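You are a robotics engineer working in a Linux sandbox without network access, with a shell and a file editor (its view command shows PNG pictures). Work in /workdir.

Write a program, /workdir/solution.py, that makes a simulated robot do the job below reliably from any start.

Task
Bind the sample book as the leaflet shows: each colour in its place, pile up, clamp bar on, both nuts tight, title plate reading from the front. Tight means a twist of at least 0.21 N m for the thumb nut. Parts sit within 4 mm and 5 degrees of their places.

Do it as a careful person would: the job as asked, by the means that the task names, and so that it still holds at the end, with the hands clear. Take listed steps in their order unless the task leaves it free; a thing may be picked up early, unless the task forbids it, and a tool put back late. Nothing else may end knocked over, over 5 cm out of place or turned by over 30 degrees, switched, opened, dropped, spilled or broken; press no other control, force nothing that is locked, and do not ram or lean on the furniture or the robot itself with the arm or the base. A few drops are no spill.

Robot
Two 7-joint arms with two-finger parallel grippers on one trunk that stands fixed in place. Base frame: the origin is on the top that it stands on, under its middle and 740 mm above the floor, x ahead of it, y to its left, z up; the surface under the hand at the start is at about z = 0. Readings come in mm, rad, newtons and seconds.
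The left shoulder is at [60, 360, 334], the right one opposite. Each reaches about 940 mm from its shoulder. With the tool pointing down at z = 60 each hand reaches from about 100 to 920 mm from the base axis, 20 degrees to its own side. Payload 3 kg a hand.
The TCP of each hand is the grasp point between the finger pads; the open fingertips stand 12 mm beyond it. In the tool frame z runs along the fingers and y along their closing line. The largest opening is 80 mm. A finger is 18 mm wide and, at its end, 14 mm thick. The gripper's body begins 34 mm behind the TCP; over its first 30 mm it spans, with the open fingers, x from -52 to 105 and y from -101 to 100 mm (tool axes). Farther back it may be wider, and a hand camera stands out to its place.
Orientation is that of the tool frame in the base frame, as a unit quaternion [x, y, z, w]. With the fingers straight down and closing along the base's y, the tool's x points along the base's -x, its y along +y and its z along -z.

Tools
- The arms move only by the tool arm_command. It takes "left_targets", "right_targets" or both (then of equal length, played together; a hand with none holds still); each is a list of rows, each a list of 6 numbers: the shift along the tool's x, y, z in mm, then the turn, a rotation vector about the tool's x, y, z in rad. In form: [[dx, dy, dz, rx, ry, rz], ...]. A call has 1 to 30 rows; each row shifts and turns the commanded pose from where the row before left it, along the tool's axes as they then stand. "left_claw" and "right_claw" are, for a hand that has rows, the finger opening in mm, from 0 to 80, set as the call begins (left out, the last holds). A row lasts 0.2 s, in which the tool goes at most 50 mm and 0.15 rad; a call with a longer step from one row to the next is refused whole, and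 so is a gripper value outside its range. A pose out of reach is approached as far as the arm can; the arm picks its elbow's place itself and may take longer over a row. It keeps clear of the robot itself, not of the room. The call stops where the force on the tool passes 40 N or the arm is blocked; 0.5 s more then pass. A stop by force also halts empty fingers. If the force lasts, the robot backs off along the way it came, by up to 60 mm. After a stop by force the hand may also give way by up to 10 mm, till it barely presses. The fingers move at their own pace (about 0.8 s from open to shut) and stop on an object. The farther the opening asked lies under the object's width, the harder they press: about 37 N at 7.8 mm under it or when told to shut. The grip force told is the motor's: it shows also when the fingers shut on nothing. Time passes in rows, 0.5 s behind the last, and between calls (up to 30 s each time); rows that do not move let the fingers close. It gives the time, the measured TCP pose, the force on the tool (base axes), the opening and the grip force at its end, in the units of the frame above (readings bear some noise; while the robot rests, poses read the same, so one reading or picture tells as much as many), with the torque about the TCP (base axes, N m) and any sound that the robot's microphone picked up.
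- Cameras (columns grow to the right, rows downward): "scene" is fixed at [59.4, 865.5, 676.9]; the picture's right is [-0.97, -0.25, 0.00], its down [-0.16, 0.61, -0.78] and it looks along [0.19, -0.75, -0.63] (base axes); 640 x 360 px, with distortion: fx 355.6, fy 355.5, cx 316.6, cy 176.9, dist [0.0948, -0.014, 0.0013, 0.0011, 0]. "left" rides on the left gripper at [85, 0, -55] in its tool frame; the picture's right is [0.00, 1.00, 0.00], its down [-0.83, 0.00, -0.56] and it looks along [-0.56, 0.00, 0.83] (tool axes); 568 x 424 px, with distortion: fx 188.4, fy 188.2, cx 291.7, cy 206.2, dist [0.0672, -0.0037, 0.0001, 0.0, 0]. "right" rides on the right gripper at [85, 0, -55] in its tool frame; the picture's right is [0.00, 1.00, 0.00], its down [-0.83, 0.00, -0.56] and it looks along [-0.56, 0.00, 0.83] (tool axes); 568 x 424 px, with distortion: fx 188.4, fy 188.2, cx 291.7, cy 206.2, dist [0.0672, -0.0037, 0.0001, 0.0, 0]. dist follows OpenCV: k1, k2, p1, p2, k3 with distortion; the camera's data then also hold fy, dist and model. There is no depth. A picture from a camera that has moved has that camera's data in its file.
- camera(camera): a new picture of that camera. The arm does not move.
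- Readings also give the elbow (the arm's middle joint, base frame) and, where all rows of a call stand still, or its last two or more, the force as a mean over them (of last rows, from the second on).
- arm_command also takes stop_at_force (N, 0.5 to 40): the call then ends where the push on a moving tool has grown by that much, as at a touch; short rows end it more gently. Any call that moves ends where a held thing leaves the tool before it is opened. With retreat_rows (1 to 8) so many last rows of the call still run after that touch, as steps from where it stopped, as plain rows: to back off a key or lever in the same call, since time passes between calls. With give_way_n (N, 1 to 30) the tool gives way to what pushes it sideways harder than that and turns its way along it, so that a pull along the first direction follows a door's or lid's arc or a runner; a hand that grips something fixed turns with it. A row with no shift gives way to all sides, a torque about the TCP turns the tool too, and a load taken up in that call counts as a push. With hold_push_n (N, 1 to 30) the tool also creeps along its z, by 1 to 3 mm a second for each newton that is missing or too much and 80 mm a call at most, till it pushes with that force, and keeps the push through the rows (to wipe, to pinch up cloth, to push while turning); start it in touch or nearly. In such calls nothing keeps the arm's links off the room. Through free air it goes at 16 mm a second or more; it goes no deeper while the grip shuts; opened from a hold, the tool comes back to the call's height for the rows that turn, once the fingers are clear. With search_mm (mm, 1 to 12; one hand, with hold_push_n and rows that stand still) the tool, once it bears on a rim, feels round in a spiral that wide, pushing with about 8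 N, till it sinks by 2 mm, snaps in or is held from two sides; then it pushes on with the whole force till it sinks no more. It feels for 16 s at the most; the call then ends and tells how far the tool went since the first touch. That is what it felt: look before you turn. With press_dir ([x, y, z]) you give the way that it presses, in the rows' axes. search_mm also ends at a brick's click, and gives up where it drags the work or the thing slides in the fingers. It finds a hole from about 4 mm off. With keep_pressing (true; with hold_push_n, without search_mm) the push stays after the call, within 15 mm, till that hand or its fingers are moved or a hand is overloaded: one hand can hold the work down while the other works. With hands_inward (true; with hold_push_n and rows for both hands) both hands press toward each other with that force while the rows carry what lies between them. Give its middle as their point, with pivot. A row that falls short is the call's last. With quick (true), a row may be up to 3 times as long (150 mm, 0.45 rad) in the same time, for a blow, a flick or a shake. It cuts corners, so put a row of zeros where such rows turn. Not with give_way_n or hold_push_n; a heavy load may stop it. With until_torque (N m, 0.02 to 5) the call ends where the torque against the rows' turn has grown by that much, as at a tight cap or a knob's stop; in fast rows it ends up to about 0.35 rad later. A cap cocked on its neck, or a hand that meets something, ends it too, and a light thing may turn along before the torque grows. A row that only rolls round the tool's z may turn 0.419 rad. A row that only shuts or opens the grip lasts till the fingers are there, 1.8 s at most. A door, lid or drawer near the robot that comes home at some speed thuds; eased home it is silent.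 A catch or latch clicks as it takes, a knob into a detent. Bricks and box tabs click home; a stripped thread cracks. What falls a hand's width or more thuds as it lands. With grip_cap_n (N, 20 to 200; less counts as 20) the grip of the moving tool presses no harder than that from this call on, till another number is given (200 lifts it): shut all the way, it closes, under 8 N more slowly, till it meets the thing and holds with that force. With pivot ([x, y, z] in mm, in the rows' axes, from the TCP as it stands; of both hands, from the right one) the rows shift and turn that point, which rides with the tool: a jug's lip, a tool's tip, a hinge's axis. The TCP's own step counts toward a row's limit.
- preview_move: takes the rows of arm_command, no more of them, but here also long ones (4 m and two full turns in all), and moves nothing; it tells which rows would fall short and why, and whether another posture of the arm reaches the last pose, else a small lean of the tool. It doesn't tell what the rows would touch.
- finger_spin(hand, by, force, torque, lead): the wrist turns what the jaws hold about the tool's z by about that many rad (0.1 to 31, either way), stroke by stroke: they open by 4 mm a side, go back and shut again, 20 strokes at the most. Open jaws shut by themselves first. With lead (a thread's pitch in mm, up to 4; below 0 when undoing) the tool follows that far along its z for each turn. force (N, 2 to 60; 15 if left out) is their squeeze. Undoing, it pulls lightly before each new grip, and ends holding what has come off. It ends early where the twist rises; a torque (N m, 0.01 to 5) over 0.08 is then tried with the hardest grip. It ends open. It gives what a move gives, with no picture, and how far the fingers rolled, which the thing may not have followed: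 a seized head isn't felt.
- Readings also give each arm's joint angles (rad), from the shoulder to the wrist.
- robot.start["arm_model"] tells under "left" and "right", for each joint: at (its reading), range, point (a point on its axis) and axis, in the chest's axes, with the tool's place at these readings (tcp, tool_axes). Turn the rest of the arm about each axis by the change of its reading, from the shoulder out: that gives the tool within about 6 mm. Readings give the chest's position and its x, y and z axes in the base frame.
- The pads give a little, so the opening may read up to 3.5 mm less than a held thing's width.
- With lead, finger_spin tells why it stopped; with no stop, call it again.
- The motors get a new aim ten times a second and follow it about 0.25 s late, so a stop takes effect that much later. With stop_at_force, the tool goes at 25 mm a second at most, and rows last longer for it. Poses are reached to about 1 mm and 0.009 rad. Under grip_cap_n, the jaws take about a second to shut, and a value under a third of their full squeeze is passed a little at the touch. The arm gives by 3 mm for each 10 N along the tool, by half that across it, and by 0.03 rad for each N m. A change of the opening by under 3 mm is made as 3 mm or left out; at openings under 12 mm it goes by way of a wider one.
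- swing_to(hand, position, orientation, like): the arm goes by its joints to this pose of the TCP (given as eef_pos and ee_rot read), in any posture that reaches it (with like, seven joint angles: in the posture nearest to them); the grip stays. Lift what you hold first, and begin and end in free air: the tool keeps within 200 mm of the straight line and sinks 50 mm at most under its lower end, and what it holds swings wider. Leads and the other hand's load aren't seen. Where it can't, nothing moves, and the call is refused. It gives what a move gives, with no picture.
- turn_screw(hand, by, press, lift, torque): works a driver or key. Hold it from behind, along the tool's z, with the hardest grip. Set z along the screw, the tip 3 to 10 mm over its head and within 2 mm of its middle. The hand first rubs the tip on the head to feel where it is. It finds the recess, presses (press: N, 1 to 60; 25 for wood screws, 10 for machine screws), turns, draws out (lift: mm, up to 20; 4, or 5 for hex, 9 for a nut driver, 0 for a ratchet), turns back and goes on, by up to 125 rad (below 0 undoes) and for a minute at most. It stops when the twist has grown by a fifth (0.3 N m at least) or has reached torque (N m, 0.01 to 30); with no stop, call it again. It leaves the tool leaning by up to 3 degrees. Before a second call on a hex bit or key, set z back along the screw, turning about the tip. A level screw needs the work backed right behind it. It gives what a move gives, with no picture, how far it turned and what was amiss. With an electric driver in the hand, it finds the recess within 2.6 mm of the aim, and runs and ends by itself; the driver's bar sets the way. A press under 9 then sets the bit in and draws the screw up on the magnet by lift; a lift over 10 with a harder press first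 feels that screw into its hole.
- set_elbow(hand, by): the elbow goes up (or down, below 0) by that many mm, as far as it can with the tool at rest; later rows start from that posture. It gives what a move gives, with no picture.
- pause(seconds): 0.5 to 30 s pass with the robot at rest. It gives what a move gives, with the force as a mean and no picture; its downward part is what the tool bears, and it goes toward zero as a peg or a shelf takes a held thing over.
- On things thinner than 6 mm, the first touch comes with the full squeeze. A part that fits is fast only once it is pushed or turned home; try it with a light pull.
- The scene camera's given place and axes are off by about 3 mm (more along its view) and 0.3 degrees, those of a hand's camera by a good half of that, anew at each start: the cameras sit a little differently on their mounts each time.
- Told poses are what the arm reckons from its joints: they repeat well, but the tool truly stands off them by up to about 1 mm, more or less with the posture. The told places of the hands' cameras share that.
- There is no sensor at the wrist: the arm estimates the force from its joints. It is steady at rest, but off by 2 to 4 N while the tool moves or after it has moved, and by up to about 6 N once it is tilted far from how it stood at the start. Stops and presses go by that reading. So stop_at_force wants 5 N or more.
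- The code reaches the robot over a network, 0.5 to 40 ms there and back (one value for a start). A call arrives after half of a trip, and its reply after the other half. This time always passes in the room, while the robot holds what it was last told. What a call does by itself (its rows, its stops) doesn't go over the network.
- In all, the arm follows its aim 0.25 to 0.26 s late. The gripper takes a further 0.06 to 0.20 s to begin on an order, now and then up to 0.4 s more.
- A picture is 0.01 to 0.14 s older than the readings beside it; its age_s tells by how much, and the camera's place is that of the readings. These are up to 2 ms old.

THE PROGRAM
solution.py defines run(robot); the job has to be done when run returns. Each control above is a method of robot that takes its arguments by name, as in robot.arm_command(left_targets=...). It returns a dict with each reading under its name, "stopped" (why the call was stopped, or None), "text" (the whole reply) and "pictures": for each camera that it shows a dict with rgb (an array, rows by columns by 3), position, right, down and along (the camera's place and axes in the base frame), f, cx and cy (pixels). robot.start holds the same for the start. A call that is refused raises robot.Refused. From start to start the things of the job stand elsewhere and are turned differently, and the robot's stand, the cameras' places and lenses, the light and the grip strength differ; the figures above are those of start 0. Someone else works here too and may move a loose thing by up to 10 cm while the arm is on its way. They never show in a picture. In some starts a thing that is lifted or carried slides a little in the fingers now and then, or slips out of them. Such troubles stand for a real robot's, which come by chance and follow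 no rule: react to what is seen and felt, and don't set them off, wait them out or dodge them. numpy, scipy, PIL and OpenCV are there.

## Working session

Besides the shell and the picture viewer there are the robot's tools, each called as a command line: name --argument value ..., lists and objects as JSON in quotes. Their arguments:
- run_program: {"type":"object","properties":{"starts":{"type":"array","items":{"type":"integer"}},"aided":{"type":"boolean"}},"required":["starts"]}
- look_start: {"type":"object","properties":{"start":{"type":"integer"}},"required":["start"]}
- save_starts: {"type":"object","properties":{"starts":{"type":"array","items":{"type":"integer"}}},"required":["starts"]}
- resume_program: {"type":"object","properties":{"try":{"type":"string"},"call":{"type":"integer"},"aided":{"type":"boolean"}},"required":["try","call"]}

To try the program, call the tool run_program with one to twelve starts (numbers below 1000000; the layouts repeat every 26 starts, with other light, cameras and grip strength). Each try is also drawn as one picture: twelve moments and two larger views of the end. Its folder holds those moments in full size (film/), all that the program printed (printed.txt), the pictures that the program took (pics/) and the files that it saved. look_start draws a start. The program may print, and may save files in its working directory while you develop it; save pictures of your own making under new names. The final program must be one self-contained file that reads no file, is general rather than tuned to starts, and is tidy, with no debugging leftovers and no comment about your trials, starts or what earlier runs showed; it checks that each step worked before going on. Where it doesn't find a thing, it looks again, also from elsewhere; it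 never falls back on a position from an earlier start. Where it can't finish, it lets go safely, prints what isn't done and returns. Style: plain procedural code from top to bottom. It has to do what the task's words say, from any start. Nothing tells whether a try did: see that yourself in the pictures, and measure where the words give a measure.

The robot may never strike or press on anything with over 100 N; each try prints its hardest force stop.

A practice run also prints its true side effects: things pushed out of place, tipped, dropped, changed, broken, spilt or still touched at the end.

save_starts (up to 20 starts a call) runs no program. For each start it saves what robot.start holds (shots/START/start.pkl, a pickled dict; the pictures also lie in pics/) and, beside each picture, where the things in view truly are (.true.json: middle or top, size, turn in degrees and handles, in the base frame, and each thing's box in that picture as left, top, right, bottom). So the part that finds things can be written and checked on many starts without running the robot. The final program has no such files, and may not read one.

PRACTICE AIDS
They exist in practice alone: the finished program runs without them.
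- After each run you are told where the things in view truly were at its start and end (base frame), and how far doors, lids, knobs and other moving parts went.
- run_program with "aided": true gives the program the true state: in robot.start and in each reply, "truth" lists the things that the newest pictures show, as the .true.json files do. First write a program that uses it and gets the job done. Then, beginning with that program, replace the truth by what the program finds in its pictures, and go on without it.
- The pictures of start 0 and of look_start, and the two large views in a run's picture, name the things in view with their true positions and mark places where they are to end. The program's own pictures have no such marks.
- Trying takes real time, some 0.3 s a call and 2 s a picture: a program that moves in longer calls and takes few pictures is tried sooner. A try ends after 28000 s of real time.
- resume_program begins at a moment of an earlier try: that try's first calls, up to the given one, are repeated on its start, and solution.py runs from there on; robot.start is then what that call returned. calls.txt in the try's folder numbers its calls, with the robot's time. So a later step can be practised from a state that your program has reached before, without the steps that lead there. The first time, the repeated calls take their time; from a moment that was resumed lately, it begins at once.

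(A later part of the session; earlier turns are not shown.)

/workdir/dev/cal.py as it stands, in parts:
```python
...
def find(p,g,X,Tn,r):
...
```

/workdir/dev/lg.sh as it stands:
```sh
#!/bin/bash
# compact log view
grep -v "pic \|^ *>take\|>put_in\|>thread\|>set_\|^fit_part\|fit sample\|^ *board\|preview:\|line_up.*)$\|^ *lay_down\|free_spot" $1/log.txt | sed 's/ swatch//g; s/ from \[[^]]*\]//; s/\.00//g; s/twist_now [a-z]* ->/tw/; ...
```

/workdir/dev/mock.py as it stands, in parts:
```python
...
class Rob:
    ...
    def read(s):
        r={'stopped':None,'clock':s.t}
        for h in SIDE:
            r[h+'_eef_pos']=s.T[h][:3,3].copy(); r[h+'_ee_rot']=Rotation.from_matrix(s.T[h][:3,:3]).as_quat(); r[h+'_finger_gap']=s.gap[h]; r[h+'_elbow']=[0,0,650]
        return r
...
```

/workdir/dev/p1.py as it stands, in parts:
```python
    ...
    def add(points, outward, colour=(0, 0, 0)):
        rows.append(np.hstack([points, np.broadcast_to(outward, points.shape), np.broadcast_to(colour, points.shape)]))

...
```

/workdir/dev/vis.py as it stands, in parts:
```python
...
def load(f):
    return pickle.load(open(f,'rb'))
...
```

run_program --starts '[93,94,95,96,97,98,99,100,101,102,103,108]' --aided true

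```text
start 93: the program ran to its end; ended at 1167 s after 751 calls; force stops 0; side effects: none; picture: runs/031_start93/film.png
truly, at the start (base frame, mm): grey swatch middle [396.0, -80.0, 5.0], turned -99.0 degrees; brown swatch middle [331.0, 282.0, 5.0], turned -83.0 degrees; red swatch middle [316.0, 586.0, 5.0], turned 98.0 degrees; blue swatch middle [436.0, -168.0, 5.0], turned -87.0 degrees; beige swatch middle [601.0, -316.0, 5.0], turned -122.0 degrees; orange swatch middle [543.0, 497.0, 5.0], turned 20.0 degrees; green swatch middle [200.0, -246.0, 5.0], turned -89.0 degrees; purple swatch middle [539.0, 316.0, 5.0], turned -83.0 degrees; black swatch middle [127.0, 145.0, 5.0], turned 125.0 degrees; yellow swatch middle [131.0, -39.0, 5.0], turned 87.0 degrees; clamp bar middle [350.0, 510.0, 5.0], turned 0.0 degrees; title plate middle [246.0, -379.0, 7.0], turned -73.0 degrees; thumb nut middle [265.0, 410.0, 8.0], turned 51.0 degrees; thumb nut middle [332.0, -182.0, 8.0], turned 109.0 degrees; leaflet middle [623.0, 43.0, 133.0], turned -91.0 degrees; sample board middle [340.0, 85.0, 39.0], turned -90.0 degrees
truly, at the end (base frame, mm): grey swatch middle [358.0, 128.0, 16.0], turned -90.0 degrees; brown swatch middle [358.0, 43.0, 16.0], turned -90.0 degrees; red swatch middle [368.0, 128.0, 24.0], turned -90.0 degrees; blue swatch middle [369.0, 44.0, 24.0], turned -90.0 degrees; beige swatch middle [379.0, 128.0, 33.0], turned -90.0 degrees; orange swatch middle [380.0, 43.0, 33.0], turned -90.0 degrees; green swatch middle [391.0, 128.0, 42.0], turned -90.0 degrees; purple swatch middle [391.0, 43.0, 42.0], turned -90.0 degrees; black swatch middle [403.0, 128.0, 51.0], turned -90.0 degrees; yellow swatch middle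 [402.0, 43.0, 51.0], turned -90.0 degrees; clamp bar middle [425.0, 86.0, 61.0], turned -90.0 degrees; title plate middle [251.0, 86.0, 18.0], turned -90.0 degrees; thumb nut middle [426.0, 143.0, 73.0], turned 1.0 degrees; thumb nut middle [426.0, 29.0, 73.0], turned 44.0 degrees; green packet middle [220.0, 898.0, 9.0], turned -93.0 degrees; pink tin middle [310.0, 898.0, 9.0], turned -90.0 degrees
The sample book is bound.

start 94: the program ran to its end; ended at 1242 s after 1177 calls; force stops 0; side effects: none; picture: runs/031_start94/film.png
truly, at the start (base frame, mm): grey swatch middle [380.0, -80.0, 5.0], turned -95.0 degrees; brown swatch middle [432.0, 259.0, 5.0], turned -88.0 degrees; red swatch middle [397.0, 342.0, 5.0], turned -82.0 degrees; blue swatch middle [425.0, -164.0, 5.0], turned -87.0 degrees; beige swatch middle [519.0, -326.0, 5.0], turned -109.0 degrees; orange swatch middle [360.0, 432.0, 5.0], turned -99.0 degrees; green swatch middle [150.0, 95.0, 5.0], turned 38.0 degrees; purple swatch middle [196.0, 481.0, 5.0], turned 93.0 degrees; black swatch middle [265.0, 246.0, 5.0], turned 66.0 degrees; yellow swatch middle [194.0, -272.0, 5.0], turned 13.0 degrees; clamp bar middle [359.0, 549.0, 5.0], turned 26.0 degrees; title plate middle [338.0, -353.0, 7.0], turned -73.0 degrees; thumb nut middle [262.0, 380.0, 8.0], turned -148.0 degrees; thumb nut middle [386.0, -234.0, 8.0], turned -30.0 degrees; leaflet middle [629.0, 85.0, 133.0], turned -90.0 degrees; sample board middle [340.0, 85.0, 39.0], turned -90.0 degrees
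truly, at the end (base frame, mm): grey swatch middle [359.0, 128.0, 16.0], turned -90.0 degrees; brown swatch middle [359.0, 42.0, 16.0], turned -91.0 degrees; red swatch middle [370.0, 128.0, 24.0], turned -91.0 degrees; blue swatch middle [370.0, 41.0, 24.0], turned -90.0 degrees; beige swatch middle [381.0, 127.0, 33.0], turned -91.0 degrees; orange swatch middle [380.0, 42.0, 33.0], turned -90.0 degrees; green swatch middle [392.0, 127.0, 42.0], turned -91.0 degrees; purple swatch middle [392.0, 42.0, 42.0], turned -90.0 degrees; black swatch middle [403.0, 128.0, 51.0], turned -92.0 degrees; yellow swatch middle [402.0, 41.0, 51.0], turned -90.0 degrees; clamp bar middle [427.0, 84.0, 61.0], turned -90.0 degrees; title plate middle [253.0, 86.0, 18.0], turned -90.0 degrees; thumb nut middle [427.0, 141.0, 73.0], turned 146.0 degrees; thumb nut middle [426.0, 27.0, 73.0], turned -79.0 degrees; green packet middle [220.0, 898.0, 9.0], turned -93.0 degrees; pink tin middle [310.0, 898.0, 9.0], turned -90.0 degrees
truly, parts that move: kit box inner wall turns from 90 (shut) to 0 (open) degrees: -0 at the start, -0 to -0 on the way, -0 at the end
The sample book is bound.

start 95: the program ran to its end; ended at 1251 s after 757 calls; force stops 0; side effects: none; picture: runs/031_start95/film.png
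truly, at the start (base frame, mm): grey swatch middle [384.0, -56.0, 5.0], turned -90.0 degrees; brown swatch middle [395.0, 232.0, 5.0], turned -96.0 degrees; red swatch middle [412.0, 341.0, 5.0], turned 92.0 degrees; blue swatch middle [426.0, -134.0, 5.0], turned -90.0 degrees; beige swatch middle [563.0, -261.0, 5.0], turned 136.0 degrees; purple swatch middle [558.0, 442.0, 5.0], turned 116.0 degrees; yellow swatch middle [244.0, -96.0, 5.0], turned 17.0 degrees; clamp bar middle [374.0, 611.0, 5.0], turned 2.0 degrees; title plate middle [383.0, -358.0, 7.0], turned -9.0 degrees; thumb nut middle [380.0, 438.0, 8.0], turned -105.0 degrees; thumb nut middle [344.0, -276.0, 8.0], turned 111.0 degrees; leaflet middle [621.0, 88.0, 133.0], turned -90.0 degrees; sample board middle [340.0, 85.0, 39.0], turned -90.0 degrees
truly, at the end (base frame, mm): grey swatch middle [360.0, 125.0, 16.0], turned -91.0 degrees; brown swatch middle [359.0, 39.0, 16.0], turned -90.0 degrees; red swatch middle [371.0, 124.0, 24.0], turned -91.0 degrees; blue swatch middle [370.0, 39.0, 24.0], turned -91.0 degrees; beige swatch middle [382.0, 124.0, 33.0], turned -91.0 degrees; orange swatch middle [381.0, 38.0, 33.0], turned -91.0 degrees; green swatch middle [392.0, 124.0, 42.0], turned -91.0 degrees; purple swatch middle [391.0, 38.0, 42.0], turned -91.0 degrees; black swatch middle [403.0, 124.0, 51.0], turned -91.0 degrees; yellow swatch middle [402.0, 38.0, 51.0], turned -91.0 degrees; clamp bar middle [427.0, 81.0, 61.0], turned -91.0 degrees; title plate middle [254.0, 83.0, 18.0], turned -90.0 degrees; thumb nut middle [427.0, 24.0, 73.0], turned -150.0 degrees; thumb nut middle [428.0, 138.0, 73.0], turned 135.0 degrees
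truly, parts that move: kit box inner wall turns from 90 (shut) to 0 (open) degrees: -0 at the start, -0 to -0 on the way, -0 at the end
The sample book is bound.

start 96: the program ran to its end; ended at 1132 s after 723 calls; force stops 0; side effects: none; picture: runs/031_start96/film.png
truly, at the start (base frame, mm): grey swatch middle [428.0, 24.0, 5.0], turned -79.0 degrees; brown swatch middle [399.0, 345.0, 5.0], turned -85.0 degrees; red swatch middle [441.0, 435.0, 5.0], turned -97.0 degrees; blue swatch middle [418.0, -66.0, 5.0], turned -92.0 degrees; beige swatch middle [420.0, -281.0, 5.0], turned 66.0 degrees; orange swatch middle [490.0, 535.0, 5.0], turned -88.0 degrees; green swatch middle [123.0, -161.0, 5.0], turned 127.0 degrees; purple swatch middle [157.0, 486.0, 5.0], turned 177.0 degrees; yellow swatch middle [143.0, -24.0, 5.0], turned -165.0 degrees; clamp bar middle [347.0, 633.0, 5.0], turned -11.0 degrees; title plate middle [270.0, -330.0, 7.0], turned -28.0 degrees; thumb nut middle [350.0, 529.0, 8.0], turned -46.0 degrees; leaflet middle [629.0, 185.0, 133.0], turned -90.0 degrees; sample board middle [340.0, 185.0, 39.0], turned -90.0 degrees
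truly, at the end (base frame, mm): grey swatch middle [358.0, 228.0, 16.0], turned -90.0 degrees; brown swatch middle [358.0, 143.0, 16.0], turned -90.0 degrees; red swatch middle [371.0, 228.0, 24.0], turned -91.0 degrees; blue swatch middle [371.0, 142.0, 24.0], turned -90.0 degrees; beige swatch middle [380.0, 229.0, 33.0], turned -90.0 degrees; orange swatch middle [380.0, 142.0, 33.0], turned -90.0 degrees; green swatch middle [393.0, 228.0, 42.0], turned -90.0 degrees; purple swatch middle [391.0, 142.0, 42.0], turned -90.0 degrees; black swatch middle [403.0, 228.0, 51.0], turned -90.0 degrees; yellow swatch middle [402.0, 142.0, 51.0], turned -90.0 degrees; clamp bar middle [426.0, 185.0, 61.0], turned -90.0 degrees; title plate middle [252.0, 186.0, 18.0], turned -90.0 degrees; thumb nut middle [427.0, 128.0, 73.0], turned -111.0 degrees; thumb nut middle [427.0, 242.0, 73.0], turned 37.0 degrees; green packet middle [220.0, 998.0, 9.0], turned -93.0 degrees; pink tin middle [310.0, 998.0, 9.0], turned -90.0 degrees
The sample book is bound.

start 97: the program ran to its end; ended at 1292 s after 867 calls; force stops 0; side effects: none; picture: runs/031_start97/film.png
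truly, at the start (base frame, mm): grey swatch middle [367.0, -286.0, 5.0], turned -89.0 degrees; brown swatch middle [371.0, 54.0, 5.0], turned -91.0 degrees; red swatch middle [315.0, 144.0, 5.0], turned 94.0 degrees; blue swatch middle [460.0, -363.0, 5.0], turned -94.0 degrees; beige swatch middle [486.0, -462.0, 5.0], turned 85.0 degrees; orange swatch middle [571.0, 218.0, 5.0], turned -8.0 degrees; green swatch middle [241.0, -379.0, 5.0], turned -91.0 degrees; purple swatch middle [157.0, -125.0, 5.0], turned -26.0 degrees; black swatch middle [137.0, 16.0, 5.0], turned 124.0 degrees; yellow swatch middle [347.0, -494.0, 5.0], turned 28.0 degrees; clamp bar middle [335.0, 391.0, 5.0], turned -178.0 degrees; title plate middle [224.0, -539.0, 7.0], turned 32.0 degrees; thumb nut middle [277.0, 275.0, 8.0], turned -100.0 degrees; thumb nut middle [247.0, -454.0, 8.0], turned 66.0 degrees; leaflet middle [624.0, -105.0, 133.0], turned -90.0 degrees; sample board middle [340.0, -115.0, 39.0], turned -90.0 degrees
truly, at the end (base frame, mm): grey swatch middle [366.0, -73.0, 16.0], turned -90.0 degrees; brown swatch middle [366.0, -157.0, 16.0], turned -90.0 degrees; red swatch middle [376.0, -73.0, 24.0], turned -90.0 degrees; blue swatch middle [377.0, -159.0, 24.0], turned -90.0 degrees; beige swatch middle [387.0, -73.0, 33.0], turned -90.0 degrees; orange swatch middle [387.0, -158.0, 33.0], turned -90.0 degrees; green swatch middle [399.0, -73.0, 42.0], turned -90.0 degrees; purple swatch middle [398.0, -158.0, 42.0], turned -90.0 degrees; black swatch middle [409.0, -72.0, 51.0], turned -90.0 degrees; yellow swatch middle [409.0, -159.0, 51.0], turned -90.0 degrees; clamp bar middle [434.0, -116.0, 61.0], turned 90.0 degrees; title plate middle [260.0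, -114.0, 18.0], turned -90.0 degrees; thumb nut middle [434.0, -172.0, 73.0], turned 160.0 degrees; thumb nut middle [434.0, -58.0, 73.0], turned 67.0 degrees; green packet middle [220.0, 698.0, 9.0], turned -93.0 degrees; pink tin middle [310.0, 698.0, 9.0], turned -90.0 degrees
The sample book is bound.

start 98: the program ran to its end; ended at 1102 s after 1081 calls; force stops 0; side effects: none; picture: runs/031_start98/film.png
truly, at the start (base frame, mm): grey swatch middle [430.0, -169.0, 5.0], turned -85.0 degrees; brown swatch middle [382.0, 148.0, 5.0], turned -86.0 degrees; red swatch middle [518.0, 251.0, 5.0], turned -83.0 degrees; blue swatch middle [477.0, -277.0, 5.0], turned -91.0 degrees; beige swatch middle [559.0, -412.0, 5.0], turned 135.0 degrees; orange swatch middle [392.0, 340.0, 5.0], turned -83.0 degrees; green swatch middle [142.0, -193.0, 5.0], turned 120.0 degrees; purple swatch middle [90.0, 222.0, 5.0], turned -168.0 degrees; black swatch middle [209.0, 235.0, 5.0], turned 20.0 degrees; yellow swatch middle [150.0, 45.0, 5.0], turned -109.0 degrees; clamp bar middle [381.0, 476.0, 5.0], turned 66.0 degrees; title plate middle [356.0, -322.0, 7.0], turned 104.0 degrees; thumb nut middle [291.0, 383.0, 8.0], turned -175.0 degrees; thumb nut middle [426.0, -403.0, 8.0], turned -120.0 degrees; leaflet middle [629.0, -15.0, 133.0], turned -90.0 degrees; sample board middle [340.0, -15.0, 39.0], turned -90.0 degrees
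truly, at the end (base frame, mm): grey swatch middle [359.0, 28.0, 16.0], turned -91.0 degrees; brown swatch middle [358.0, -59.0, 16.0], turned -90.0 degrees; red swatch middle [370.0, 27.0, 24.0], turned -90.0 degrees; blue swatch middle [369.0, -58.0, 24.0], turned -90.0 degrees; beige swatch middle [381.0, 27.0, 33.0], turned -90.0 degrees; orange swatch middle [381.0, -59.0, 33.0], turned -90.0 degrees; green swatch middle [393.0, 27.0, 42.0], turned -90.0 degrees; purple swatch middle [391.0, -60.0, 42.0], turned -90.0 degrees; black swatch middle [403.0, 27.0, 51.0], turned -90.0 degrees; yellow swatch middle [403.0, -60.0, 51.0], turned -90.0 degrees; clamp bar middle [428.0, -17.0, 61.0], turned -90.0 degrees; title plate middle [253.0, -15.0, 18.0], turned -90.0 degrees; thumb nut middle [427.0, 41.0, 73.0], turned 154.0 degrees; thumb nut middle [427.0, -73.0, 73.0], turned -142.0 degrees; green packet middle [220.0, 798.0, 9.0], turned -93.0 degrees; pink tin middle [310.0, 798.0, 9.0], turned -90.0 degrees
The sample book is bound.

start 99: the program ran to its end; ended at 1419 s after 1201 calls; force stops 0; side effects: none; picture: runs/031_start99/film.png
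truly, at the start (base frame, mm): grey swatch middle [386.0, -10.0, 5.0], turned -61.0 degrees; brown swatch middle [385.0, 347.0, 5.0], turned -96.0 degrees; red swatch middle [438.0, 440.0, 5.0], turned -90.0 degrees; blue swatch middle [635.0, -148.0, 5.0], turned -124.0 degrees; beige swatch middle [450.0, -294.0, 5.0], turned 107.0 degrees; orange swatch middle [456.0, 545.0, 5.0], turned -59.0 degrees; green swatch middle [220.0, -171.0, 5.0], turned -163.0 degrees; purple swatch middle [230.0, 385.0, 5.0], turned -163.0 degrees; black swatch middle [324.0, 528.0, 5.0], turned -60.0 degrees; yellow swatch middle [172.0, 29.0, 5.0], turned -23.0 degrees; clamp bar middle [397.0, 723.0, 5.0], turned -97.0 degrees; title plate middle [375.0, -201.0, 7.0], turned -6.0 degrees; thumb nut middle [224.0, 523.0, 8.0], turned 87.0 degrees; thumb nut middle [316.0, -119.0, 8.0], turned -141.0 degrees; leaflet middle [629.0, 185.0, 133.0], turned -90.0 degrees; sample board middle [340.0, 185.0, 39.0], turned -90.0 degrees
truly, at the end (base frame, mm): grey swatch middle [359.0, 229.0, 15.0], turned -90.0 degrees; brown swatch middle [359.0, 143.0, 15.0], turned -90.0 degrees; red swatch middle [370.0, 229.0, 24.0], turned -90.0 degrees; blue swatch middle [370.0, 143.0, 24.0], turned -90.0 degrees; beige swatch middle [380.0, 229.0, 33.0], turned -90.0 degrees; orange swatch middle [381.0, 142.0, 33.0], turned -90.0 degrees; green swatch middle [391.0, 228.0, 42.0], turned -90.0 degrees; purple swatch middle [392.0, 142.0, 42.0], turned -90.0 degrees; black swatch middle [402.0, 229.0, 51.0], turned -90.0 degrees; yellow swatch middle [404.0, 142.0, 51.0], turned -90.0 degrees; clamp bar middle [427.0, 185.0, 61.0], turned 90.0 degrees; title plate middle [375.0, -201.0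, 7.0], turned -6.0 degrees; thumb nut middle [165.0, 438.0, 8.0], turned 67.0 degrees; thumb nut middle [316.0, -119.0, 8.0], turned -141.0 degrees; green packet middle [220.0, 998.0, 9.0], turned -93.0 degrees; pink tin middle [310.0, 998.0, 9.0], turned -90.0 degrees
Not done: first nut is not in; second nut is not in; title plate is not in.

start 100: the program ran to its end; ended at 1252 s after 1035 calls; force stops 0; side effects: none; picture: runs/031_start100/film.png
truly, at the start (base frame, mm): grey swatch middle [371.0, -64.0, 5.0], turned -90.0 degrees; brown swatch middle [427.0, 247.0, 5.0], turned -87.0 degrees; red swatch middle [420.0, 353.0, 5.0], turned 69.0 degrees; blue swatch middle [378.0, -138.0, 5.0], turned -89.0 degrees; beige swatch middle [343.0, -359.0, 5.0], turned -109.0 degrees; orange swatch middle [484.0, 530.0, 5.0], turned 173.0 degrees; green swatch middle [210.0, -242.0, 5.0], turned 62.0 degrees; purple swatch middle [350.0, 605.0, 5.0], turned -131.0 degrees; black swatch middle [151.0, 176.0, 5.0], turned -79.0 degrees; yellow swatch middle [106.0, 57.0, 5.0], turned -155.0 degrees; clamp bar middle [336.0, 487.0, 5.0], turned 2.0 degrees; title plate middle [467.0, -384.0, 7.0], turned -60.0 degrees; thumb nut middle [248.0, 335.0, 8.0], turned -169.0 degrees; thumb nut middle [272.0, -124.0, 8.0], turned -176.0 degrees; leaflet middle [625.0, 69.0, 133.0], turned -90.0 degrees; sample board middle [340.0, 85.0, 39.0], turned -90.0 degrees
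truly, at the end (base frame, mm): grey swatch middle [358.0, 127.0, 16.0], turned -91.0 degrees; brown swatch middle [356.0, 40.0, 16.0], turned -90.0 degrees; red swatch middle [369.0, 126.0, 24.0], turned -91.0 degrees; blue swatch middle [367.0, 40.0, 24.0], turned -90.0 degrees; beige swatch middle [379.0, 125.0, 33.0], turned -91.0 degrees; orange swatch middle [378.0, 40.0, 33.0], turned -90.0 degrees; green swatch middle [390.0, 126.0, 42.0], turned -91.0 degrees; purple swatch middle [389.0, 40.0, 42.0], turned -90.0 degrees; black swatch middle [402.0, 125.0, 51.0], turned -91.0 degrees; yellow swatch middle [400.0, 39.0, 51.0], turned -90.0 degrees; clamp bar middle [425.0, 82.0, 61.0], turned -91.0 degrees; title plate middle [250.0, 85.0, 18.0], turned -91.0 degrees; thumb nut middle [426.0, 139.0, 73.0], turned 78.0 degrees; thumb nut middle [424.0, 25.0, 73.0], turned 105.0 degrees; blue packet middle [130.0, 898.0, 9.0], turned -88.0 degrees; kit box inner wall middle [240.0, 1002.0, 2.0], turned to -0.0 degrees (shut 90.0, open 0.0)
truly, parts that move: kit box wall top turns from 90 (shut) to 0 (open) degrees: -0 at the start, -0 to -0 on the way, -0 at the end; kit box inner wall turns from 90 (shut) to 0 (open) degrees: -0 at the start, -0 to -0 on the way, -0 at the end
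The sample book is bound.

start 101: the program ran to its end; ended at 896 s after 372 calls; force stops 0; side effects: none; picture: runs/031_start101/film.png
truly, at the start (base frame, mm): grey swatch middle [412.0, -81.0, 5.0], turned -102.0 degrees; brown swatch middle [375.0, 249.0, 5.0], turned 101.0 degrees; red swatch middle [401.0, 357.0, 5.0], turned -78.0 degrees; blue swatch middle [546.0, -197.0, 5.0], turned -83.0 degrees; beige swatch middle [455.0, -426.0, 5.0], turned 57.0 degrees; orange swatch middle [644.0, 451.0, 5.0], turned -131.0 degrees; purple swatch middle [159.0, 449.0, 5.0], turned 10.0 degrees; yellow swatch middle [116.0, -48.0, 5.0], turned 101.0 degrees; clamp bar middle [370.0, 584.0, 5.0], turned -64.0 degrees; title plate middle [362.0, -334.0, 7.0], turned 5.0 degrees; thumb nut middle [284.0, 402.0, 8.0], turned -124.0 degrees; thumb nut middle [379.0, -250.0, 8.0], turned -126.0 degrees; leaflet middle [625.0, 76.0, 133.0], turned -90.0 degrees; sample board middle [340.0, 85.0, 39.0], turned -90.0 degrees
truly, at the end (base frame, mm): grey swatch middle [360.0, 128.0, 16.0], turned -90.0 degrees; brown swatch middle [361.0, 42.0, 16.0], turned -90.0 degrees; red swatch middle [401.0, 357.0, 5.0], turned -78.0 degrees; blue swatch middle [679.0, -181.0, 5.0], turned -86.0 degrees; beige swatch middle [455.0, -426.0, 5.0], turned 57.0 degrees; orange swatch middle [644.0, 451.0, 5.0], turned -131.0 degrees; purple swatch middle [159.0, 449.0, 5.0], turned 10.0 degrees; yellow swatch middle [116.0, -48.0, 5.0], turned 101.0 degrees; clamp bar middle [370.0, 584.0, 5.0], turned -64.0 degrees; title plate middle [362.0, -334.0, 7.0], turned 5.0 degrees; thumb nut middle [284.0, 402.0, 8.0], turned -124.0 degrees; thumb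 nut middle [379.0, -250.0, 8.0], turned -126.0 degrees
truly, parts that move: kit box inner wall turns from 90 (shut) to 0 (open) degrees: -0 at the start, -0 to -0 on the way, -0 at the end
Not done: blue swatch is not in; red swatch is not in; orange swatch is not in; beige swatch is not in; purple swatch is not in; green swatch is not in; yellow swatch is not in; black swatch is not in; clamp bar is not in; first nut is not in; second nut is not in; title plate is not in.

start 102: the program ran to its end; ended at 1130 s after 734 calls; force stops 0; side effects: none; picture: runs/031_start102/film.png
truly, at the start (base frame, mm): grey swatch middle [430.0, -66.0, 5.0], turned -91.0 degrees; brown swatch middle [433.0, 229.0, 5.0], turned -92.0 degrees; red swatch middle [536.0, 362.0, 5.0], turned 88.0 degrees; blue swatch middle [444.0, -174.0, 5.0], turned -102.0 degrees; beige swatch middle [595.0, -332.0, 5.0], turned -4.0 degrees; orange swatch middle [406.0, 449.0, 5.0], turned -98.0 degrees; green swatch middle [105.0, -218.0, 5.0], turned -170.0 degrees; purple swatch middle [193.0, 329.0, 5.0], turned -103.0 degrees; black swatch middle [303.0, 247.0, 5.0], turned -5.0 degrees; yellow swatch middle [164.0, -32.0, 5.0], turned 82.0 degrees; clamp bar middle [242.0, 539.0, 5.0], turned -20.0 degrees; title plate middle [254.0, -373.0, 7.0], turned -31.0 degrees; thumb nut middle [303.0, 415.0, 8.0], turned 148.0 degrees; thumb nut middle [390.0, -283.0, 8.0], turned -156.0 degrees; leaflet middle [629.0, 85.0, 133.0], turned -90.0 degrees; sample board middle [340.0, 85.0, 39.0], turned -90.0 degrees
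truly, at the end (base frame, mm): grey swatch middle [358.0, 127.0, 16.0], turned -90.0 degrees; brown swatch middle [360.0, 42.0, 16.0], turned -90.0 degrees; red swatch middle [370.0, 129.0, 24.0], turned -90.0 degrees; blue swatch middle [369.0, 42.0, 24.0], turned -90.0 degrees; beige swatch middle [380.0, 128.0, 33.0], turned -90.0 degrees; orange swatch middle [380.0, 42.0, 33.0], turned -90.0 degrees; green swatch middle [391.0, 129.0, 42.0], turned -90.0 degrees; purple swatch middle [392.0, 42.0, 42.0], turned -90.0 degrees; black swatch middle [402.0, 128.0, 51.0], turned -90.0 degrees; yellow swatch middle [402.0, 42.0, 51.0], turned -90.0 degrees; clamp bar middle [426.0, 85.0, 61.0], turned -90.0 degrees; title plate middle [253.0, 85.0, 18.0], turned -90.0 degrees; thumb nut middle [427.0, 28.0, 73.0], turned 100.0 degrees; thumb nut middle [427.0, 142.0, 73.0], turned 155.0 degrees; green packet middle [220.0, 898.0, 9.0], turned -93.0 degrees; pink tin middle [310.0, 898.0, 9.0], turned -90.0 degrees
truly, parts that move: kit box inner wall turns from 90 (shut) to 0 (open) degrees: -0 at the start, -0 to -0 on the way, -0 at the end
The sample book is bound.

start 103: the program ran to its end; ended at 1379 s after 947 calls; force stops 0; side effects: none; picture: runs/031_start103/film.png
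truly, at the start (base frame, mm): grey swatch middle [413.0, 27.0, 5.0], turned -80.0 degrees; brown swatch middle [400.0, 407.0, 5.0], turned -87.0 degrees; red swatch middle [618.0, 482.0, 5.0], turned -71.0 degrees; blue swatch middle [463.0, -129.0, 5.0], turned 81.0 degrees; beige swatch middle [561.0, -245.0, 5.0], turned 79.0 degrees; orange swatch middle [440.0, 601.0, 5.0], turned 98.0 degrees; green swatch middle [155.0, -86.0, 5.0], turned -67.0 degrees; purple swatch middle [148.0, 479.0, 5.0], turned 16.0 degrees; black swatch middle [194.0, 353.0, 5.0], turned -78.0 degrees; yellow swatch middle [103.0, 94.0, 5.0], turned 137.0 degrees; clamp bar middle [451.0, 708.0, 5.0], turned -165.0 degrees; thumb nut middle [287.0, 585.0, 8.0], turned 150.0 degrees; leaflet middle [629.0, 185.0, 133.0], turned -90.0 degrees; sample board middle [340.0, 185.0, 39.0], turned -90.0 degrees
truly, at the end (base frame, mm): grey swatch middle [357.0, 228.0, 16.0], turned -90.0 degrees; brown swatch middle [358.0, 143.0, 16.0], turned -90.0 degrees; red swatch middle [368.0, 229.0, 24.0], turned -90.0 degrees; blue swatch middle [368.0, 143.0, 24.0], turned -90.0 degrees; beige swatch middle [380.0, 228.0, 33.0], turned -90.0 degrees; orange swatch middle [379.0, 143.0, 33.0], turned -90.0 degrees; green swatch middle [390.0, 228.0, 42.0], turned -90.0 degrees; purple swatch middle [390.0, 143.0, 42.0], turned -90.0 degrees; black swatch middle [401.0, 228.0, 51.0], turned -90.0 degrees; yellow swatch middle [402.0, 143.0, 51.0], turned -90.0 degrees; clamp bar middle [425.0, 185.0, 61.0], turned 90.0 degrees; thumb nut middle [425.0, 243.0, 73.0], turned -2.0 degrees; thumb nut middle [426.0, 129.0, 73.0], turned -5.0 degrees; pink tin middle [310.0, 998.0, 9.0], turned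 -90.0 degrees
The sample book is bound.

start 108: the program ran to its end; ended at 1159 s after 1943 calls; force stops 0; side effects: none; picture: runs/031_start108/film.png
truly, at the start (base frame, mm): grey swatch middle [370.0, -178.0, 5.0], turned -82.0 degrees; brown swatch middle [415.0, 146.0, 5.0], turned -87.0 degrees; red swatch middle [510.0, 256.0, 5.0], turned -91.0 degrees; blue swatch middle [426.0, -272.0, 5.0], turned -89.0 degrees; beige swatch middle [259.0, -493.0, 5.0], turned -79.0 degrees; orange swatch middle [481.0, 391.0, 5.0], turned -167.0 degrees; green swatch middle [47.0, -184.0, 5.0], turned 69.0 degrees; purple swatch middle [368.0, 391.0, 5.0], turned -164.0 degrees; yellow swatch middle [472.0, -417.0, 5.0], turned 20.0 degrees; clamp bar middle [428.0, 490.0, 5.0], turned -179.0 degrees; title plate middle [432.0, -535.0, 7.0], turned -121.0 degrees; thumb nut middle [280.0, -270.0, 8.0], turned -21.0 degrees; leaflet middle [629.0, -15.0, 133.0], turned -90.0 degrees; sample board middle [340.0, -15.0, 39.0], turned -90.0 degrees
truly, at the end (base frame, mm): grey swatch middle [360.0, 28.0, 16.0], turned -90.0 degrees; brown swatch middle [359.0, -58.0, 16.0], turned -90.0 degrees; red swatch middle [370.0, 27.0, 25.0], turned -90.0 degrees; blue swatch middle [370.0, -59.0, 25.0], turned -90.0 degrees; beige swatch middle [382.0, 27.0, 34.0], turned -90.0 degrees; orange swatch middle [381.0, -58.0, 34.0], turned -90.0 degrees; green swatch middle [47.0, -184.0, 5.0], turned 69.0 degrees; purple swatch middle [392.0, -58.0, 43.0], turned -90.0 degrees; yellow swatch middle [472.0, -417.0, 5.0], turned 20.0 degrees; clamp bar middle [428.0, 490.0, 5.0], turned -179.0 degrees; title plate middle [432.0, -535.0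, 7.0], turned -121.0 degrees; thumb nut middle [280.0, -270.0, 8.0], turned -21.0 degrees; pink tin middle [310.0, 798.0, 9.0], turned -90.0 degrees; kit box inner wall middle [240.0, 902.0, 2.0], turned to -0.0 degrees (shut 90.0, open 0.0); kit box front wall middle [240.0, 959.0, 2.0], turned to -0.0 degrees (shut 90.0, open 0.0); kit box right front ear middle [367.0, 959.0, 2.0], turned to -0.0 degrees (shut 90.0, open 0.0)
truly, parts that move: kit box inner wall turns from 90 (shut) to 0 (open) degrees: -0 at the start, -0 to -0 on the way, -0 at the end; kit box front wall turns from 90 (shut) to 0 (open) degrees: -0 at the start, -0 to -0 on the way, -0 at the end; kit box right front ear turns from 90 (shut) to 0 (open) degrees: -0 at the start, -0 to -0 on the way, -0 at the end
Not done: green swatch is not in; yellow swatch is not in; black swatch is not in; clamp bar is not in; first nut is not in; second nut is not in; title plate is not in.
```

```bash
cd /workdir; dev/lg.sh runs/031_start99 190 | sed -n '/>fit_part first/,$p' | cut -c1-300 | head -30; echo; dev/lg.sh runs/031_start101 190 | sed -n '/>fit_part blue/,$p' | cut -c1-300 | head -50; echo;  sed -n '/>fit_part green/,$p' runs/031_start108/log.txt | grep -v "pic " | cut -c1-250 | uniq -c | head -60
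```

```text
>fit_part first nut #464
  reach_for first nut False -> (left,[0.0 0.0 15.9 y45.0 t15.0],47,None)
  see first nut True [177.0 465.8 0.0 y-0.0 t0.0] ((177,465,8),82,0) ((316,-119,8),-141,0)
  reach_for first nut False -> (left,[0.0 0.0 17.0 y45.0 t40.0],39,None)
  see first nut True [164.1 449.0 0.0 y-0.0 t0.0] ((165,449,8),82,0) ((316,-119,8),-141,0)
  reach_for first nut False -> (left,[0.0 44.2 17.9 y90.0 t40.0],0,[ 14.6 -27.4   0. ])
  see first nut True [163.8 448.8 0.0 y-0.0 t0.0] ((165,449,8),82,0) ((316,-119,8),-141,0)
  see first nut True [164.2 437.9 0.0 y-0.0 t0.0] ((165,438,8),67,0) ((316,-119,8),-141,0)
  reach_for first nut False -> None
  >look_for first nut #486
   see first nut True [163.8 437.9 0.0 y-0.0 t0.0] ((165,438,8),67,0) ((316,-119,8),-141,0)
  look_for -> True
 take -> None
  reach_for first nut False -> None
  >look_for first nut #491
   see first nut True [164.0 438.3 0.0 y-0.0 t0.0] ((165,438,8),67,0) ((316,-119,8),-141,0)
  look_for -> True
 take -> None
  reach_for first nut False -> None
  >look_for first nut #496
   see first nut True [164.1 437.9 0.0 y-0.0 t0.0] ((165,438,8),67,0) ((316,-119,8),-141,0)
  look_for -> True
 take -> None
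  reach_for first nut False -> None
  >look_for first nut #501
   see first nut True [164.4 438.3 0.0 y-0.0 t0.0] ((165,438,8),67,0) ((316,-119,8),-141,0)
  look_for -> True
 take -> None
  reach_for first nut False -> None
  >look_for first nut #506

>fit_part blue #112
  reach_for blue False -> (right,[-29.0 0.0 14.0 y-0.0 t-0.0],75,None)
  see blue True [546.1 -197.9 0.0 y6.7 t0.0] truth (546,-197,5) -83 0
  see blue True [611.6 -187.0 0.0 y6.8 t0.0] truth (611,-186,5) -83 0
  reach_for blue False -> (right,[-89.5 11.0 17.3 y90.0 t-22.0],0,[31.  0.  0.])
  see blue True [611.2 -187.9 0.0 y7.0 t0.0] truth (611,-186,5) -83 0
  see blue True [633.3 -186.4 0.0 y5.9 t0.0] truth (634,-184,5) -84 0
  reach_for blue False -> (right,[-89.5 11.0 17.3 y90.0 t-22.0],0,[31.  0.  0.])
  see blue True [634.1 -186.2 0.0 y6.1 t0.0] truth (634,-184,5) -84 0
  see blue True [656.6 -184.6 0.0 y5.1 t0.0] truth (657,-183,5) -85 0
  reach_for blue False -> (right,[-89.5 11.0 17.3 y90.0 t-22.0],0,[31.  0.  0.])
  see blue True [656.4 -184.7 0.0 y5.0 t0.0] truth (657,-183,5) -85 0
  see blue True [678.0 -183.7 0.0 y3.6 t0.0] truth (679,-181,5) -86 0
  reach_for blue False -> None
  !! #171 t298 (245.80,-712.30,339.30)  chest axes: [[1.0, 0.0, 0.0], [0.0, 1.0, 0.0], [0.0, 0.0, 1.0]]
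  >look_for blue #171
   see blue True [675.8 -184.5 4.8 y4.2 t2.3] truth (679,-181,5) -86 0
  look_for -> True
 take -> None
  reach_for blue False -> None
  !! #177 t316 (250.10,-713.70,341.80)  chest axes: [[1.0, 0.0, 0.0], [0.0, 1.0, 0.0], [0.0, 0.0, 1.0]]
  >look_for blue #177
   see blue False  truth (679,-181,5) -86 0
   see blue True [679.5 -183.2 0.0 y4.4 t0.0] truth (679,-181,5) -86 0
  look_for -> True
 take -> None
  reach_for blue False -> None
  !! #186 t341 (248.80,-713.20,340.30)  chest axes: [[1.0, 0.0, 0.0], [0.0, 1.0, 0.0], [0.0, 0.0, 1.0]]
  >look_for blue #186
   see blue False  truth (679,-181,5) -86 0
   see blue True [678.4 -183.2 0.0 y4.0 t0.0] truth (679,-181,5) -86 0
  look_for -> True
 take -> None
  reach_for blue False -> None
  !! #195 t367 (247.60,-714.60,337.10)  chest axes: [[1.0, 0.0, 0.0], [0.0, 1.0, 0.0], [0.0, 0.0, 1.0]]
  >look_for blue #195
   see blue False  truth (679,-181,5) -86 0
   see blue True [678.5 -183.0 0.0 y4.1 t0.0] truth (679,-181,5) -86 0
  look_for -> True
 take -> None
  reach_for blue False -> None
  !! #204 t394 (248.90,-713.40,337.90)  chest axes: [[1.0, 0.0, 0.0], [0.0, 1.0, 0.0], [0.0, 0.0, 1.0]]
  >look_for blue #204
   see blue False  truth (679,-181,5) -86 0
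   see blue True [678.6 -183.2 0.0 y4.1 t0.0] truth (679,-181,5) -86 0
  look_for -> True
 take -> None
  reach_for blue False -> None
  !! #213 t421 (249.40,-713.40,340.30)  chest axes: [[1.0, 0.0, 0.0], [0.0, 1.0, 0.0], [0.0, 0.0, 1.0]]
  >look_for blue #213

      1 >fit_part green swatch #300
      1  >take green swatch #300
      1   !! #303 t458 (246.40,-712.60,340.30)  chest axes: [[1.0, -0.0001, 0.0], [0.0001, 1.0, 0.0], [0.0, 0.0, 1.0]]
      1   travel FAILED right [-50.4 -197.0 71.5 y158.7 t40.0]
      1   travel FAILED left [-50.4 -197.0 71.5 y158.7 t40.0]
      1   preview: left hand would fall short: row 12, 13, 14, 15, 16, 17, 18 (row 12: the arm would meet the other arm; short by 44.0 mm and 0.087 rad; another posture of the arm reaches t
      1   travel FAILED left [-4.8 -201.8 84.9 y-81.3 t-12.0]
      1   travel FAILED left [-13.3 -206.4 84.9 y-51.3 t-12.0]
      1   travel FAILED right [-50.4 -197.0 71.5 y158.7 t40.0]
      1   preview: left hand would fall short: row 21, 22 (row 21: the arm would meet the robot's body; short by 36.0 mm and 0.07 rad; another posture of the arm reaches the last pose)
      2   preview: left hand would fall short: row 20, 21, 22 (row 20: the arm would meet the robot's body; short by 36.0 mm and 0.07 rad; another posture of the arm reaches the last pose)
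      1   preview: left hand would fall short: row 19, 20, 21 (row 19: the arm would meet the robot's body; short by 36.0 mm and 0.07 rad; another posture of the arm reaches the last pose)
      1   preview: left hand would fall short: row 19, 21, 22 (row 19: the arm would meet the robot's body; short by 36.0 mm and 0.07 rad; another posture of the arm reaches the last pose)
      1   preview: left hand would fall short: row 19, 20, 21, 22, 23, 24, 25, 26 (row 19: the arm would meet the other arm; short by 68.0 mm and 0.122 rad; another posture of the arm reach
      1   preview: left hand would fall short: row 17, 18, 19, 20, 21, 22, 23, 24 (row 17: the arm would meet the other arm; short by 71.0 mm and 0.14 rad; another posture of the arm reache
      1   preview: left hand would fall short: row 18, 19, 20 (row 18: the arm would meet the robot's body; short by 10.0 mm and 0.017 rad; another posture of the arm reaches the last pose)
      2   preview: left hand would fall short: row 19, 20, 21 (row 19: the arm would meet the robot's body; short by 48.0 mm and 0.105 rad; another posture of the arm reaches the last pose)
      1   preview: left hand would fall short: row 18, 19, 20, 21, 22, 23, 24 (row 18: the arm would meet the robot's body; short by 20.0 mm and 0.035 rad; another posture of the arm reache
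      1   travel FAILED left [-8.5 -145.2 85.0 y-111.3 t-0.0]
      1   preview: left hand would fall short: row 19, 20 (row 19: the arm would meet the robot's body; short by 39.0 mm and 0.035 rad; another posture of the arm reaches the last pose)
      2   preview: left hand would fall short: row 18, 19, 20 (row 18: the arm would meet the robot's body; short by 58.0 mm and 0.052 rad; another posture of the arm reaches the last pose)
      1   preview: left hand would fall short: row 16, 17, 18, 19, 20, 21, 22, 23, 24 (row 16: the arm would meet the other arm; short by 5.0 mm and 0.0 rad; another posture of the arm reac
      1   travel FAILED left [-3.4 -147.2 85.0 y-21.3 t-0.0]
      1   travel FAILED left [-3.4 -147.2 85.0 y158.7 t-0.0]
      1   preview: left hand would fall short: row 13, 14, 15, 16, 17, 18, 19 (row 13: the arm would meet the other arm; short by 26.0 mm and 0.052 rad; another posture of the arm reaches t
      1   preview: left hand would fall short: row 17, 18, 19, 20, 21, 22, 23, 24, 25 (row 17: the arm would meet the other arm; short by 28.0 mm and 0.052 rad; another posture of the arm r
      1   preview: left hand would fall short: row 20, 21 (row 20: the arm would meet the robot's body; short by 38.0 mm and 0.07 rad; another posture of the arm reaches the last pose)
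      2   preview: left hand would fall short: row 19, 20, 21 (row 19: the arm would meet the robot's body; short by 39.0 mm and 0.087 rad; another posture of the arm reaches the last pose)
      1   preview: left hand would fall short: row 19, 20, 21, 22, 23, 24, 25 (row 19: the arm would meet the robot's body; short by 30.0 mm and 0.07 rad; another posture of the arm reaches
      1   travel FAILED left [-14.2 -159.7 85.0 y-111.3 t-0.0]
      1   preview: left hand would fall short: row 20, 21 (row 20: the arm would meet the robot's body; short by 39.0 mm and 0.07 rad; another posture of the arm reaches the last pose)
      2   preview: left hand would fall short: row 19, 20, 21 (row 19: the arm would meet the robot's body; short by 49.0 mm and 0.087 rad; another posture of the arm reaches the last pose)
      1   preview: left hand would fall short: row 19, 20, 21, 22, 23, 24, 25 (row 19: the arm would meet the robot's body; short by 30.0 mm and 0.052 rad; another posture of the arm reache
      1   travel FAILED left [-16.5 -158.7 85.0 y-81.3 t-0.0]
      1   travel FAILED left [-27.1 -154.6 84.9 y-21.3 t-12.0]
      1   preview: left hand would fall short: row 12, 13, 14, 15, 16, 17, 18 (row 12: the arm would meet the other arm; short by 44.0 mm and 0.087 rad; another posture of the arm reaches t
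      1   travel FAILED left [-4.8 -201.8 84.9 y-81.3 t-12.0]
      1   travel FAILED left [-13.3 -206.4 84.9 y-51.3 t-12.0]
      1   travel FAILED right [-50.4 -197.0 71.5 y158.7 t40.0]
      1   preview: left hand would fall short: row 12, 13, 14, 15, 16, 17, 18 (row 12: the arm would meet the other arm; short by 44.0 mm and 0.087 rad; another posture of the arm reaches t
      1   travel FAILED left [-4.8 -201.8 84.9 y-81.3 t-12.0]
      1   travel FAILED left [-13.3 -206.4 84.9 y-51.3 t-12.0]
      1   travel FAILED right [-50.4 -197.0 71.5 y158.7 t40.0]
      1   preview: left hand would fall short: row 18, 19, 20, 21, 22, 23, 24, 25 (row 18: the arm would meet the other arm; short by 50.0 mm and 0.087 rad; another posture of the arm reach
      1   travel FAILED left [-22.2 -173.2 85.0 y-81.3 t-0.0]
      1   travel FAILED left [-47.4 -163.3 82.2 y-21.3 t-22.0]
      1   preview: left hand would fall short: row 17, 18, 19, 20, 21, 22, 23, 24, 25 (row 17: the arm would meet the other arm; short by 51.0 mm and 0.07 rad; another posture of the arm re
      1   travel FAILED left [-32.9 -159.8 84.9 y-51.3 t-12.0]
      1   preview: left hand would fall short: row 13, 14, 15, 16, 17, 18, 19 (row 13: the arm would meet the other arm; short by 26.0 mm and 0.052 rad; another posture of the arm reaches t
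      1   preview: left hand would fall short: row 17, 18, 19, 20, 21, 22, 23, 24, 25 (row 17: the arm would meet the other arm; short by 28.0 mm and 0.052 rad; another posture of the arm r
      1   preview: left hand would fall short: row 20, 21 (row 20: the arm would meet the robot's body; short by 38.0 mm and 0.07 rad; another posture of the arm reaches the last pose)
      2   preview: left hand would fall short: row 19, 20, 21 (row 19: the arm would meet the robot's body; short by 39.0 mm and 0.087 rad; another posture of the arm reaches the last pose)
      1   preview: left hand would fall short: row 19, 20, 21, 22, 23, 24, 25 (row 19: the arm would meet the robot's body; short by 30.0 mm and 0.07 rad; another posture of the arm reaches
      1   travel FAILED left [-14.2 -159.7 85.0 y-111.3 t-0.0]
      1   preview: left hand would fall short: row 20, 21 (row 20: the arm would meet the robot's body; short by 39.0 mm and 0.07 rad; another posture of the arm reaches the last pose)
      2   preview: left hand would fall short: row 19, 20, 21 (row 19: the arm would meet the robot's body; short by 49.0 mm and 0.087 rad; another posture of the arm reaches the last pose)
      1   preview: left hand would fall short: row 19, 20, 21, 22, 23, 24, 25 (row 19: the arm would meet the robot's body; short by 30.0 mm and 0.052 rad; another posture of the arm reache
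      1   travel FAILED left [-16.5 -158.7 85.0 y-81.3 t-0.0]
      1   travel FAILED left [-27.1 -154.6 84.9 y-21.3 t-12.0]
      1   preview: left hand would fall short: row 18, 19, 20, 21, 22, 23, 24, 25 (row 18: the arm would meet the other arm; short by 50.0 mm and 0.087 rad; another posture of the arm reach
```

```bash
cd /workdir; cat > dev/t29.py <<'E'
import pickle,glob,sys,numpy as np,re
for run in sorted(glob.glob('/workdir/runs/03[01]_*')+glob.glob('/workdir/runs/027_*')):
    seq={}; lifted=set(); out=[]
    for f in sorted(glob.glob(run+'/v*.pkl')):
        d=pickle.load(open(f,'rb'))
        for t in d['truth']:
            n=t['name']; c=np.array(t['centre'],float)
            if 'nut' in n:
                ks=[k for k in seq if 'nut' in k]
                near=[k for k in ks if np.linalg.norm(seq[k][-1][1][:2]-c[:2])<110]
                n=near[0] if near else 'nut%d'%len(ks)
                if not near and len(ks)>=2: continue
            if n in lifted: continue
            if c[2]>9 and 'board' not in n and 'leaflet' not in n: lifted.add(n); continue
            if n not in seq or np.linalg.norm(seq[n][-1][1]-c)>6: seq.setdefault(n,[]).append((int(f[-8:-4]),c,t['yaw']))
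    log=open(run+'/log.txt').read()
    for n,s in seq.items():
        if len(s)>1:
            dist=np.linalg.norm(s[1][1]-s[0][1])
            seg=log[log.find('pic %d '%s[1][0])-400:log.find('pic %d '%s[1][0])]
            if dist<105 and 'lay_down' not in seg: out.append(n.split()[0]+' '+'>'.join('#%d(%d,%d,%d)'%(k,*c[:2],y) for k,c,y in s[:3]))
    print(run[-11:],' | '.join(out))
E
python3 dev/t29.py
```

```text
027_start57 beige #13(592,-254,-107)>#209(653,-287,-102) | green #13(214,-120,-93)>#296(165,-101,-93)
027_start58 
027_start61 grey #13(430,-87,-87)>#101(435,-51,-92) | purple #13(198,341,-23)>#286(217,386,-23)
027_start63 
027_start67 yellow #13(131,-39,87)>#319(145,-24,70) | title #13(246,-379,-73)>#880(291,-365,-73) | sample #22(340,85,-90)>#914(335,91,-96)
027_start68 beige #13(519,-326,-109)>#205(613,-329,-113) | yellow #13(194,-272,13)>#327(188,-206,23)
027_start69 grey #13(385,-56,-90)>#111(405,-61,-89) | sample #22(340,85,-90)>#1459(360,114,-98)
027_start73 orange #13(456,545,-59)>#225(463,475,-64) | purple #13(230,385,-163)>#302(259,420,-121) | title #13(375,-201,-6)>#928(388,-161,-18)
027_start74 yellow #13(106,57,-155)>#293(149,79,-154)
027_start75 leaflet #19(625,76,-90)>#950(639,73,-87) | sample #22(340,85,-90)>#873(345,61,-99)>#904(328,186,-156)
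027_start77 red #13(618,482,-71)>#162(676,515,-75)>#204(677,544,-100) | leaflet #19(629,185,-90)>#190(636,171,-95)
027_start80 
030_start81 orange #13(420,414,31)>#208(477,495,71)
030_start82 
030_start83 beige #13(592,-255,-107)>#223(653,-288,-103)>#236(664,-333,-59) | nut0 #13(337,281,83)>#406(364,349,82) | sample #22(340,35,-90)>#475(342,43,-87)
030_start84 
030_start85 purple #13(92,160,25)>#227(160,131,38)
030_start86 yellow #13(142,62,76)>#313(165,60,81)
030_start87 brown #13(403,248,-100)>#75(378,233,-97) | purple #13(198,341,-23)>#266(218,387,-23)
030_start88 orange #13(563,413,65)>#203(509,379,46)>#206(496,372,44)
030_start89 
030_start90 
030_start91 
030_start92 
31_start100 yellow #13(106,57,-155)>#301(149,77,-155) | title #13(467,-384,-60)>#962(480,-309,-65)
31_start101 blue #13(546,-197,-83)>#126(611,-186,-83)>#142(634,-184,-84)
31_start102 
31_start103 red #13(618,482,-71)>#296(611,561,-95) | nut1 #16(338,-77,70)>#537(339,-63,64)
31_start108 orange #13(481,391,-167)>#200(488,319,-166)>#220(481,252,-153)
031_start93 title #13(246,-379,-73)>#719(295,-365,-73)
031_start94 yellow #13(194,-272,13)>#335(176,-195,13)
031_start95 grey #13(384,-56,-90)>#101(405,-61,-89)
031_start96 beige #13(420,-281,66)>#213(497,-327,65)
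031_start97 beige #14(486,-462,85)>#260(455,-374,100) | black #14(137,16,124)>#472(176,44,124)
031_start98 
031_start99 purple #13(230,385,-163)>#272(259,420,-119) | nut0 #13(224,523,87)>#467(177,465,82)>#470(165,449,82)
```

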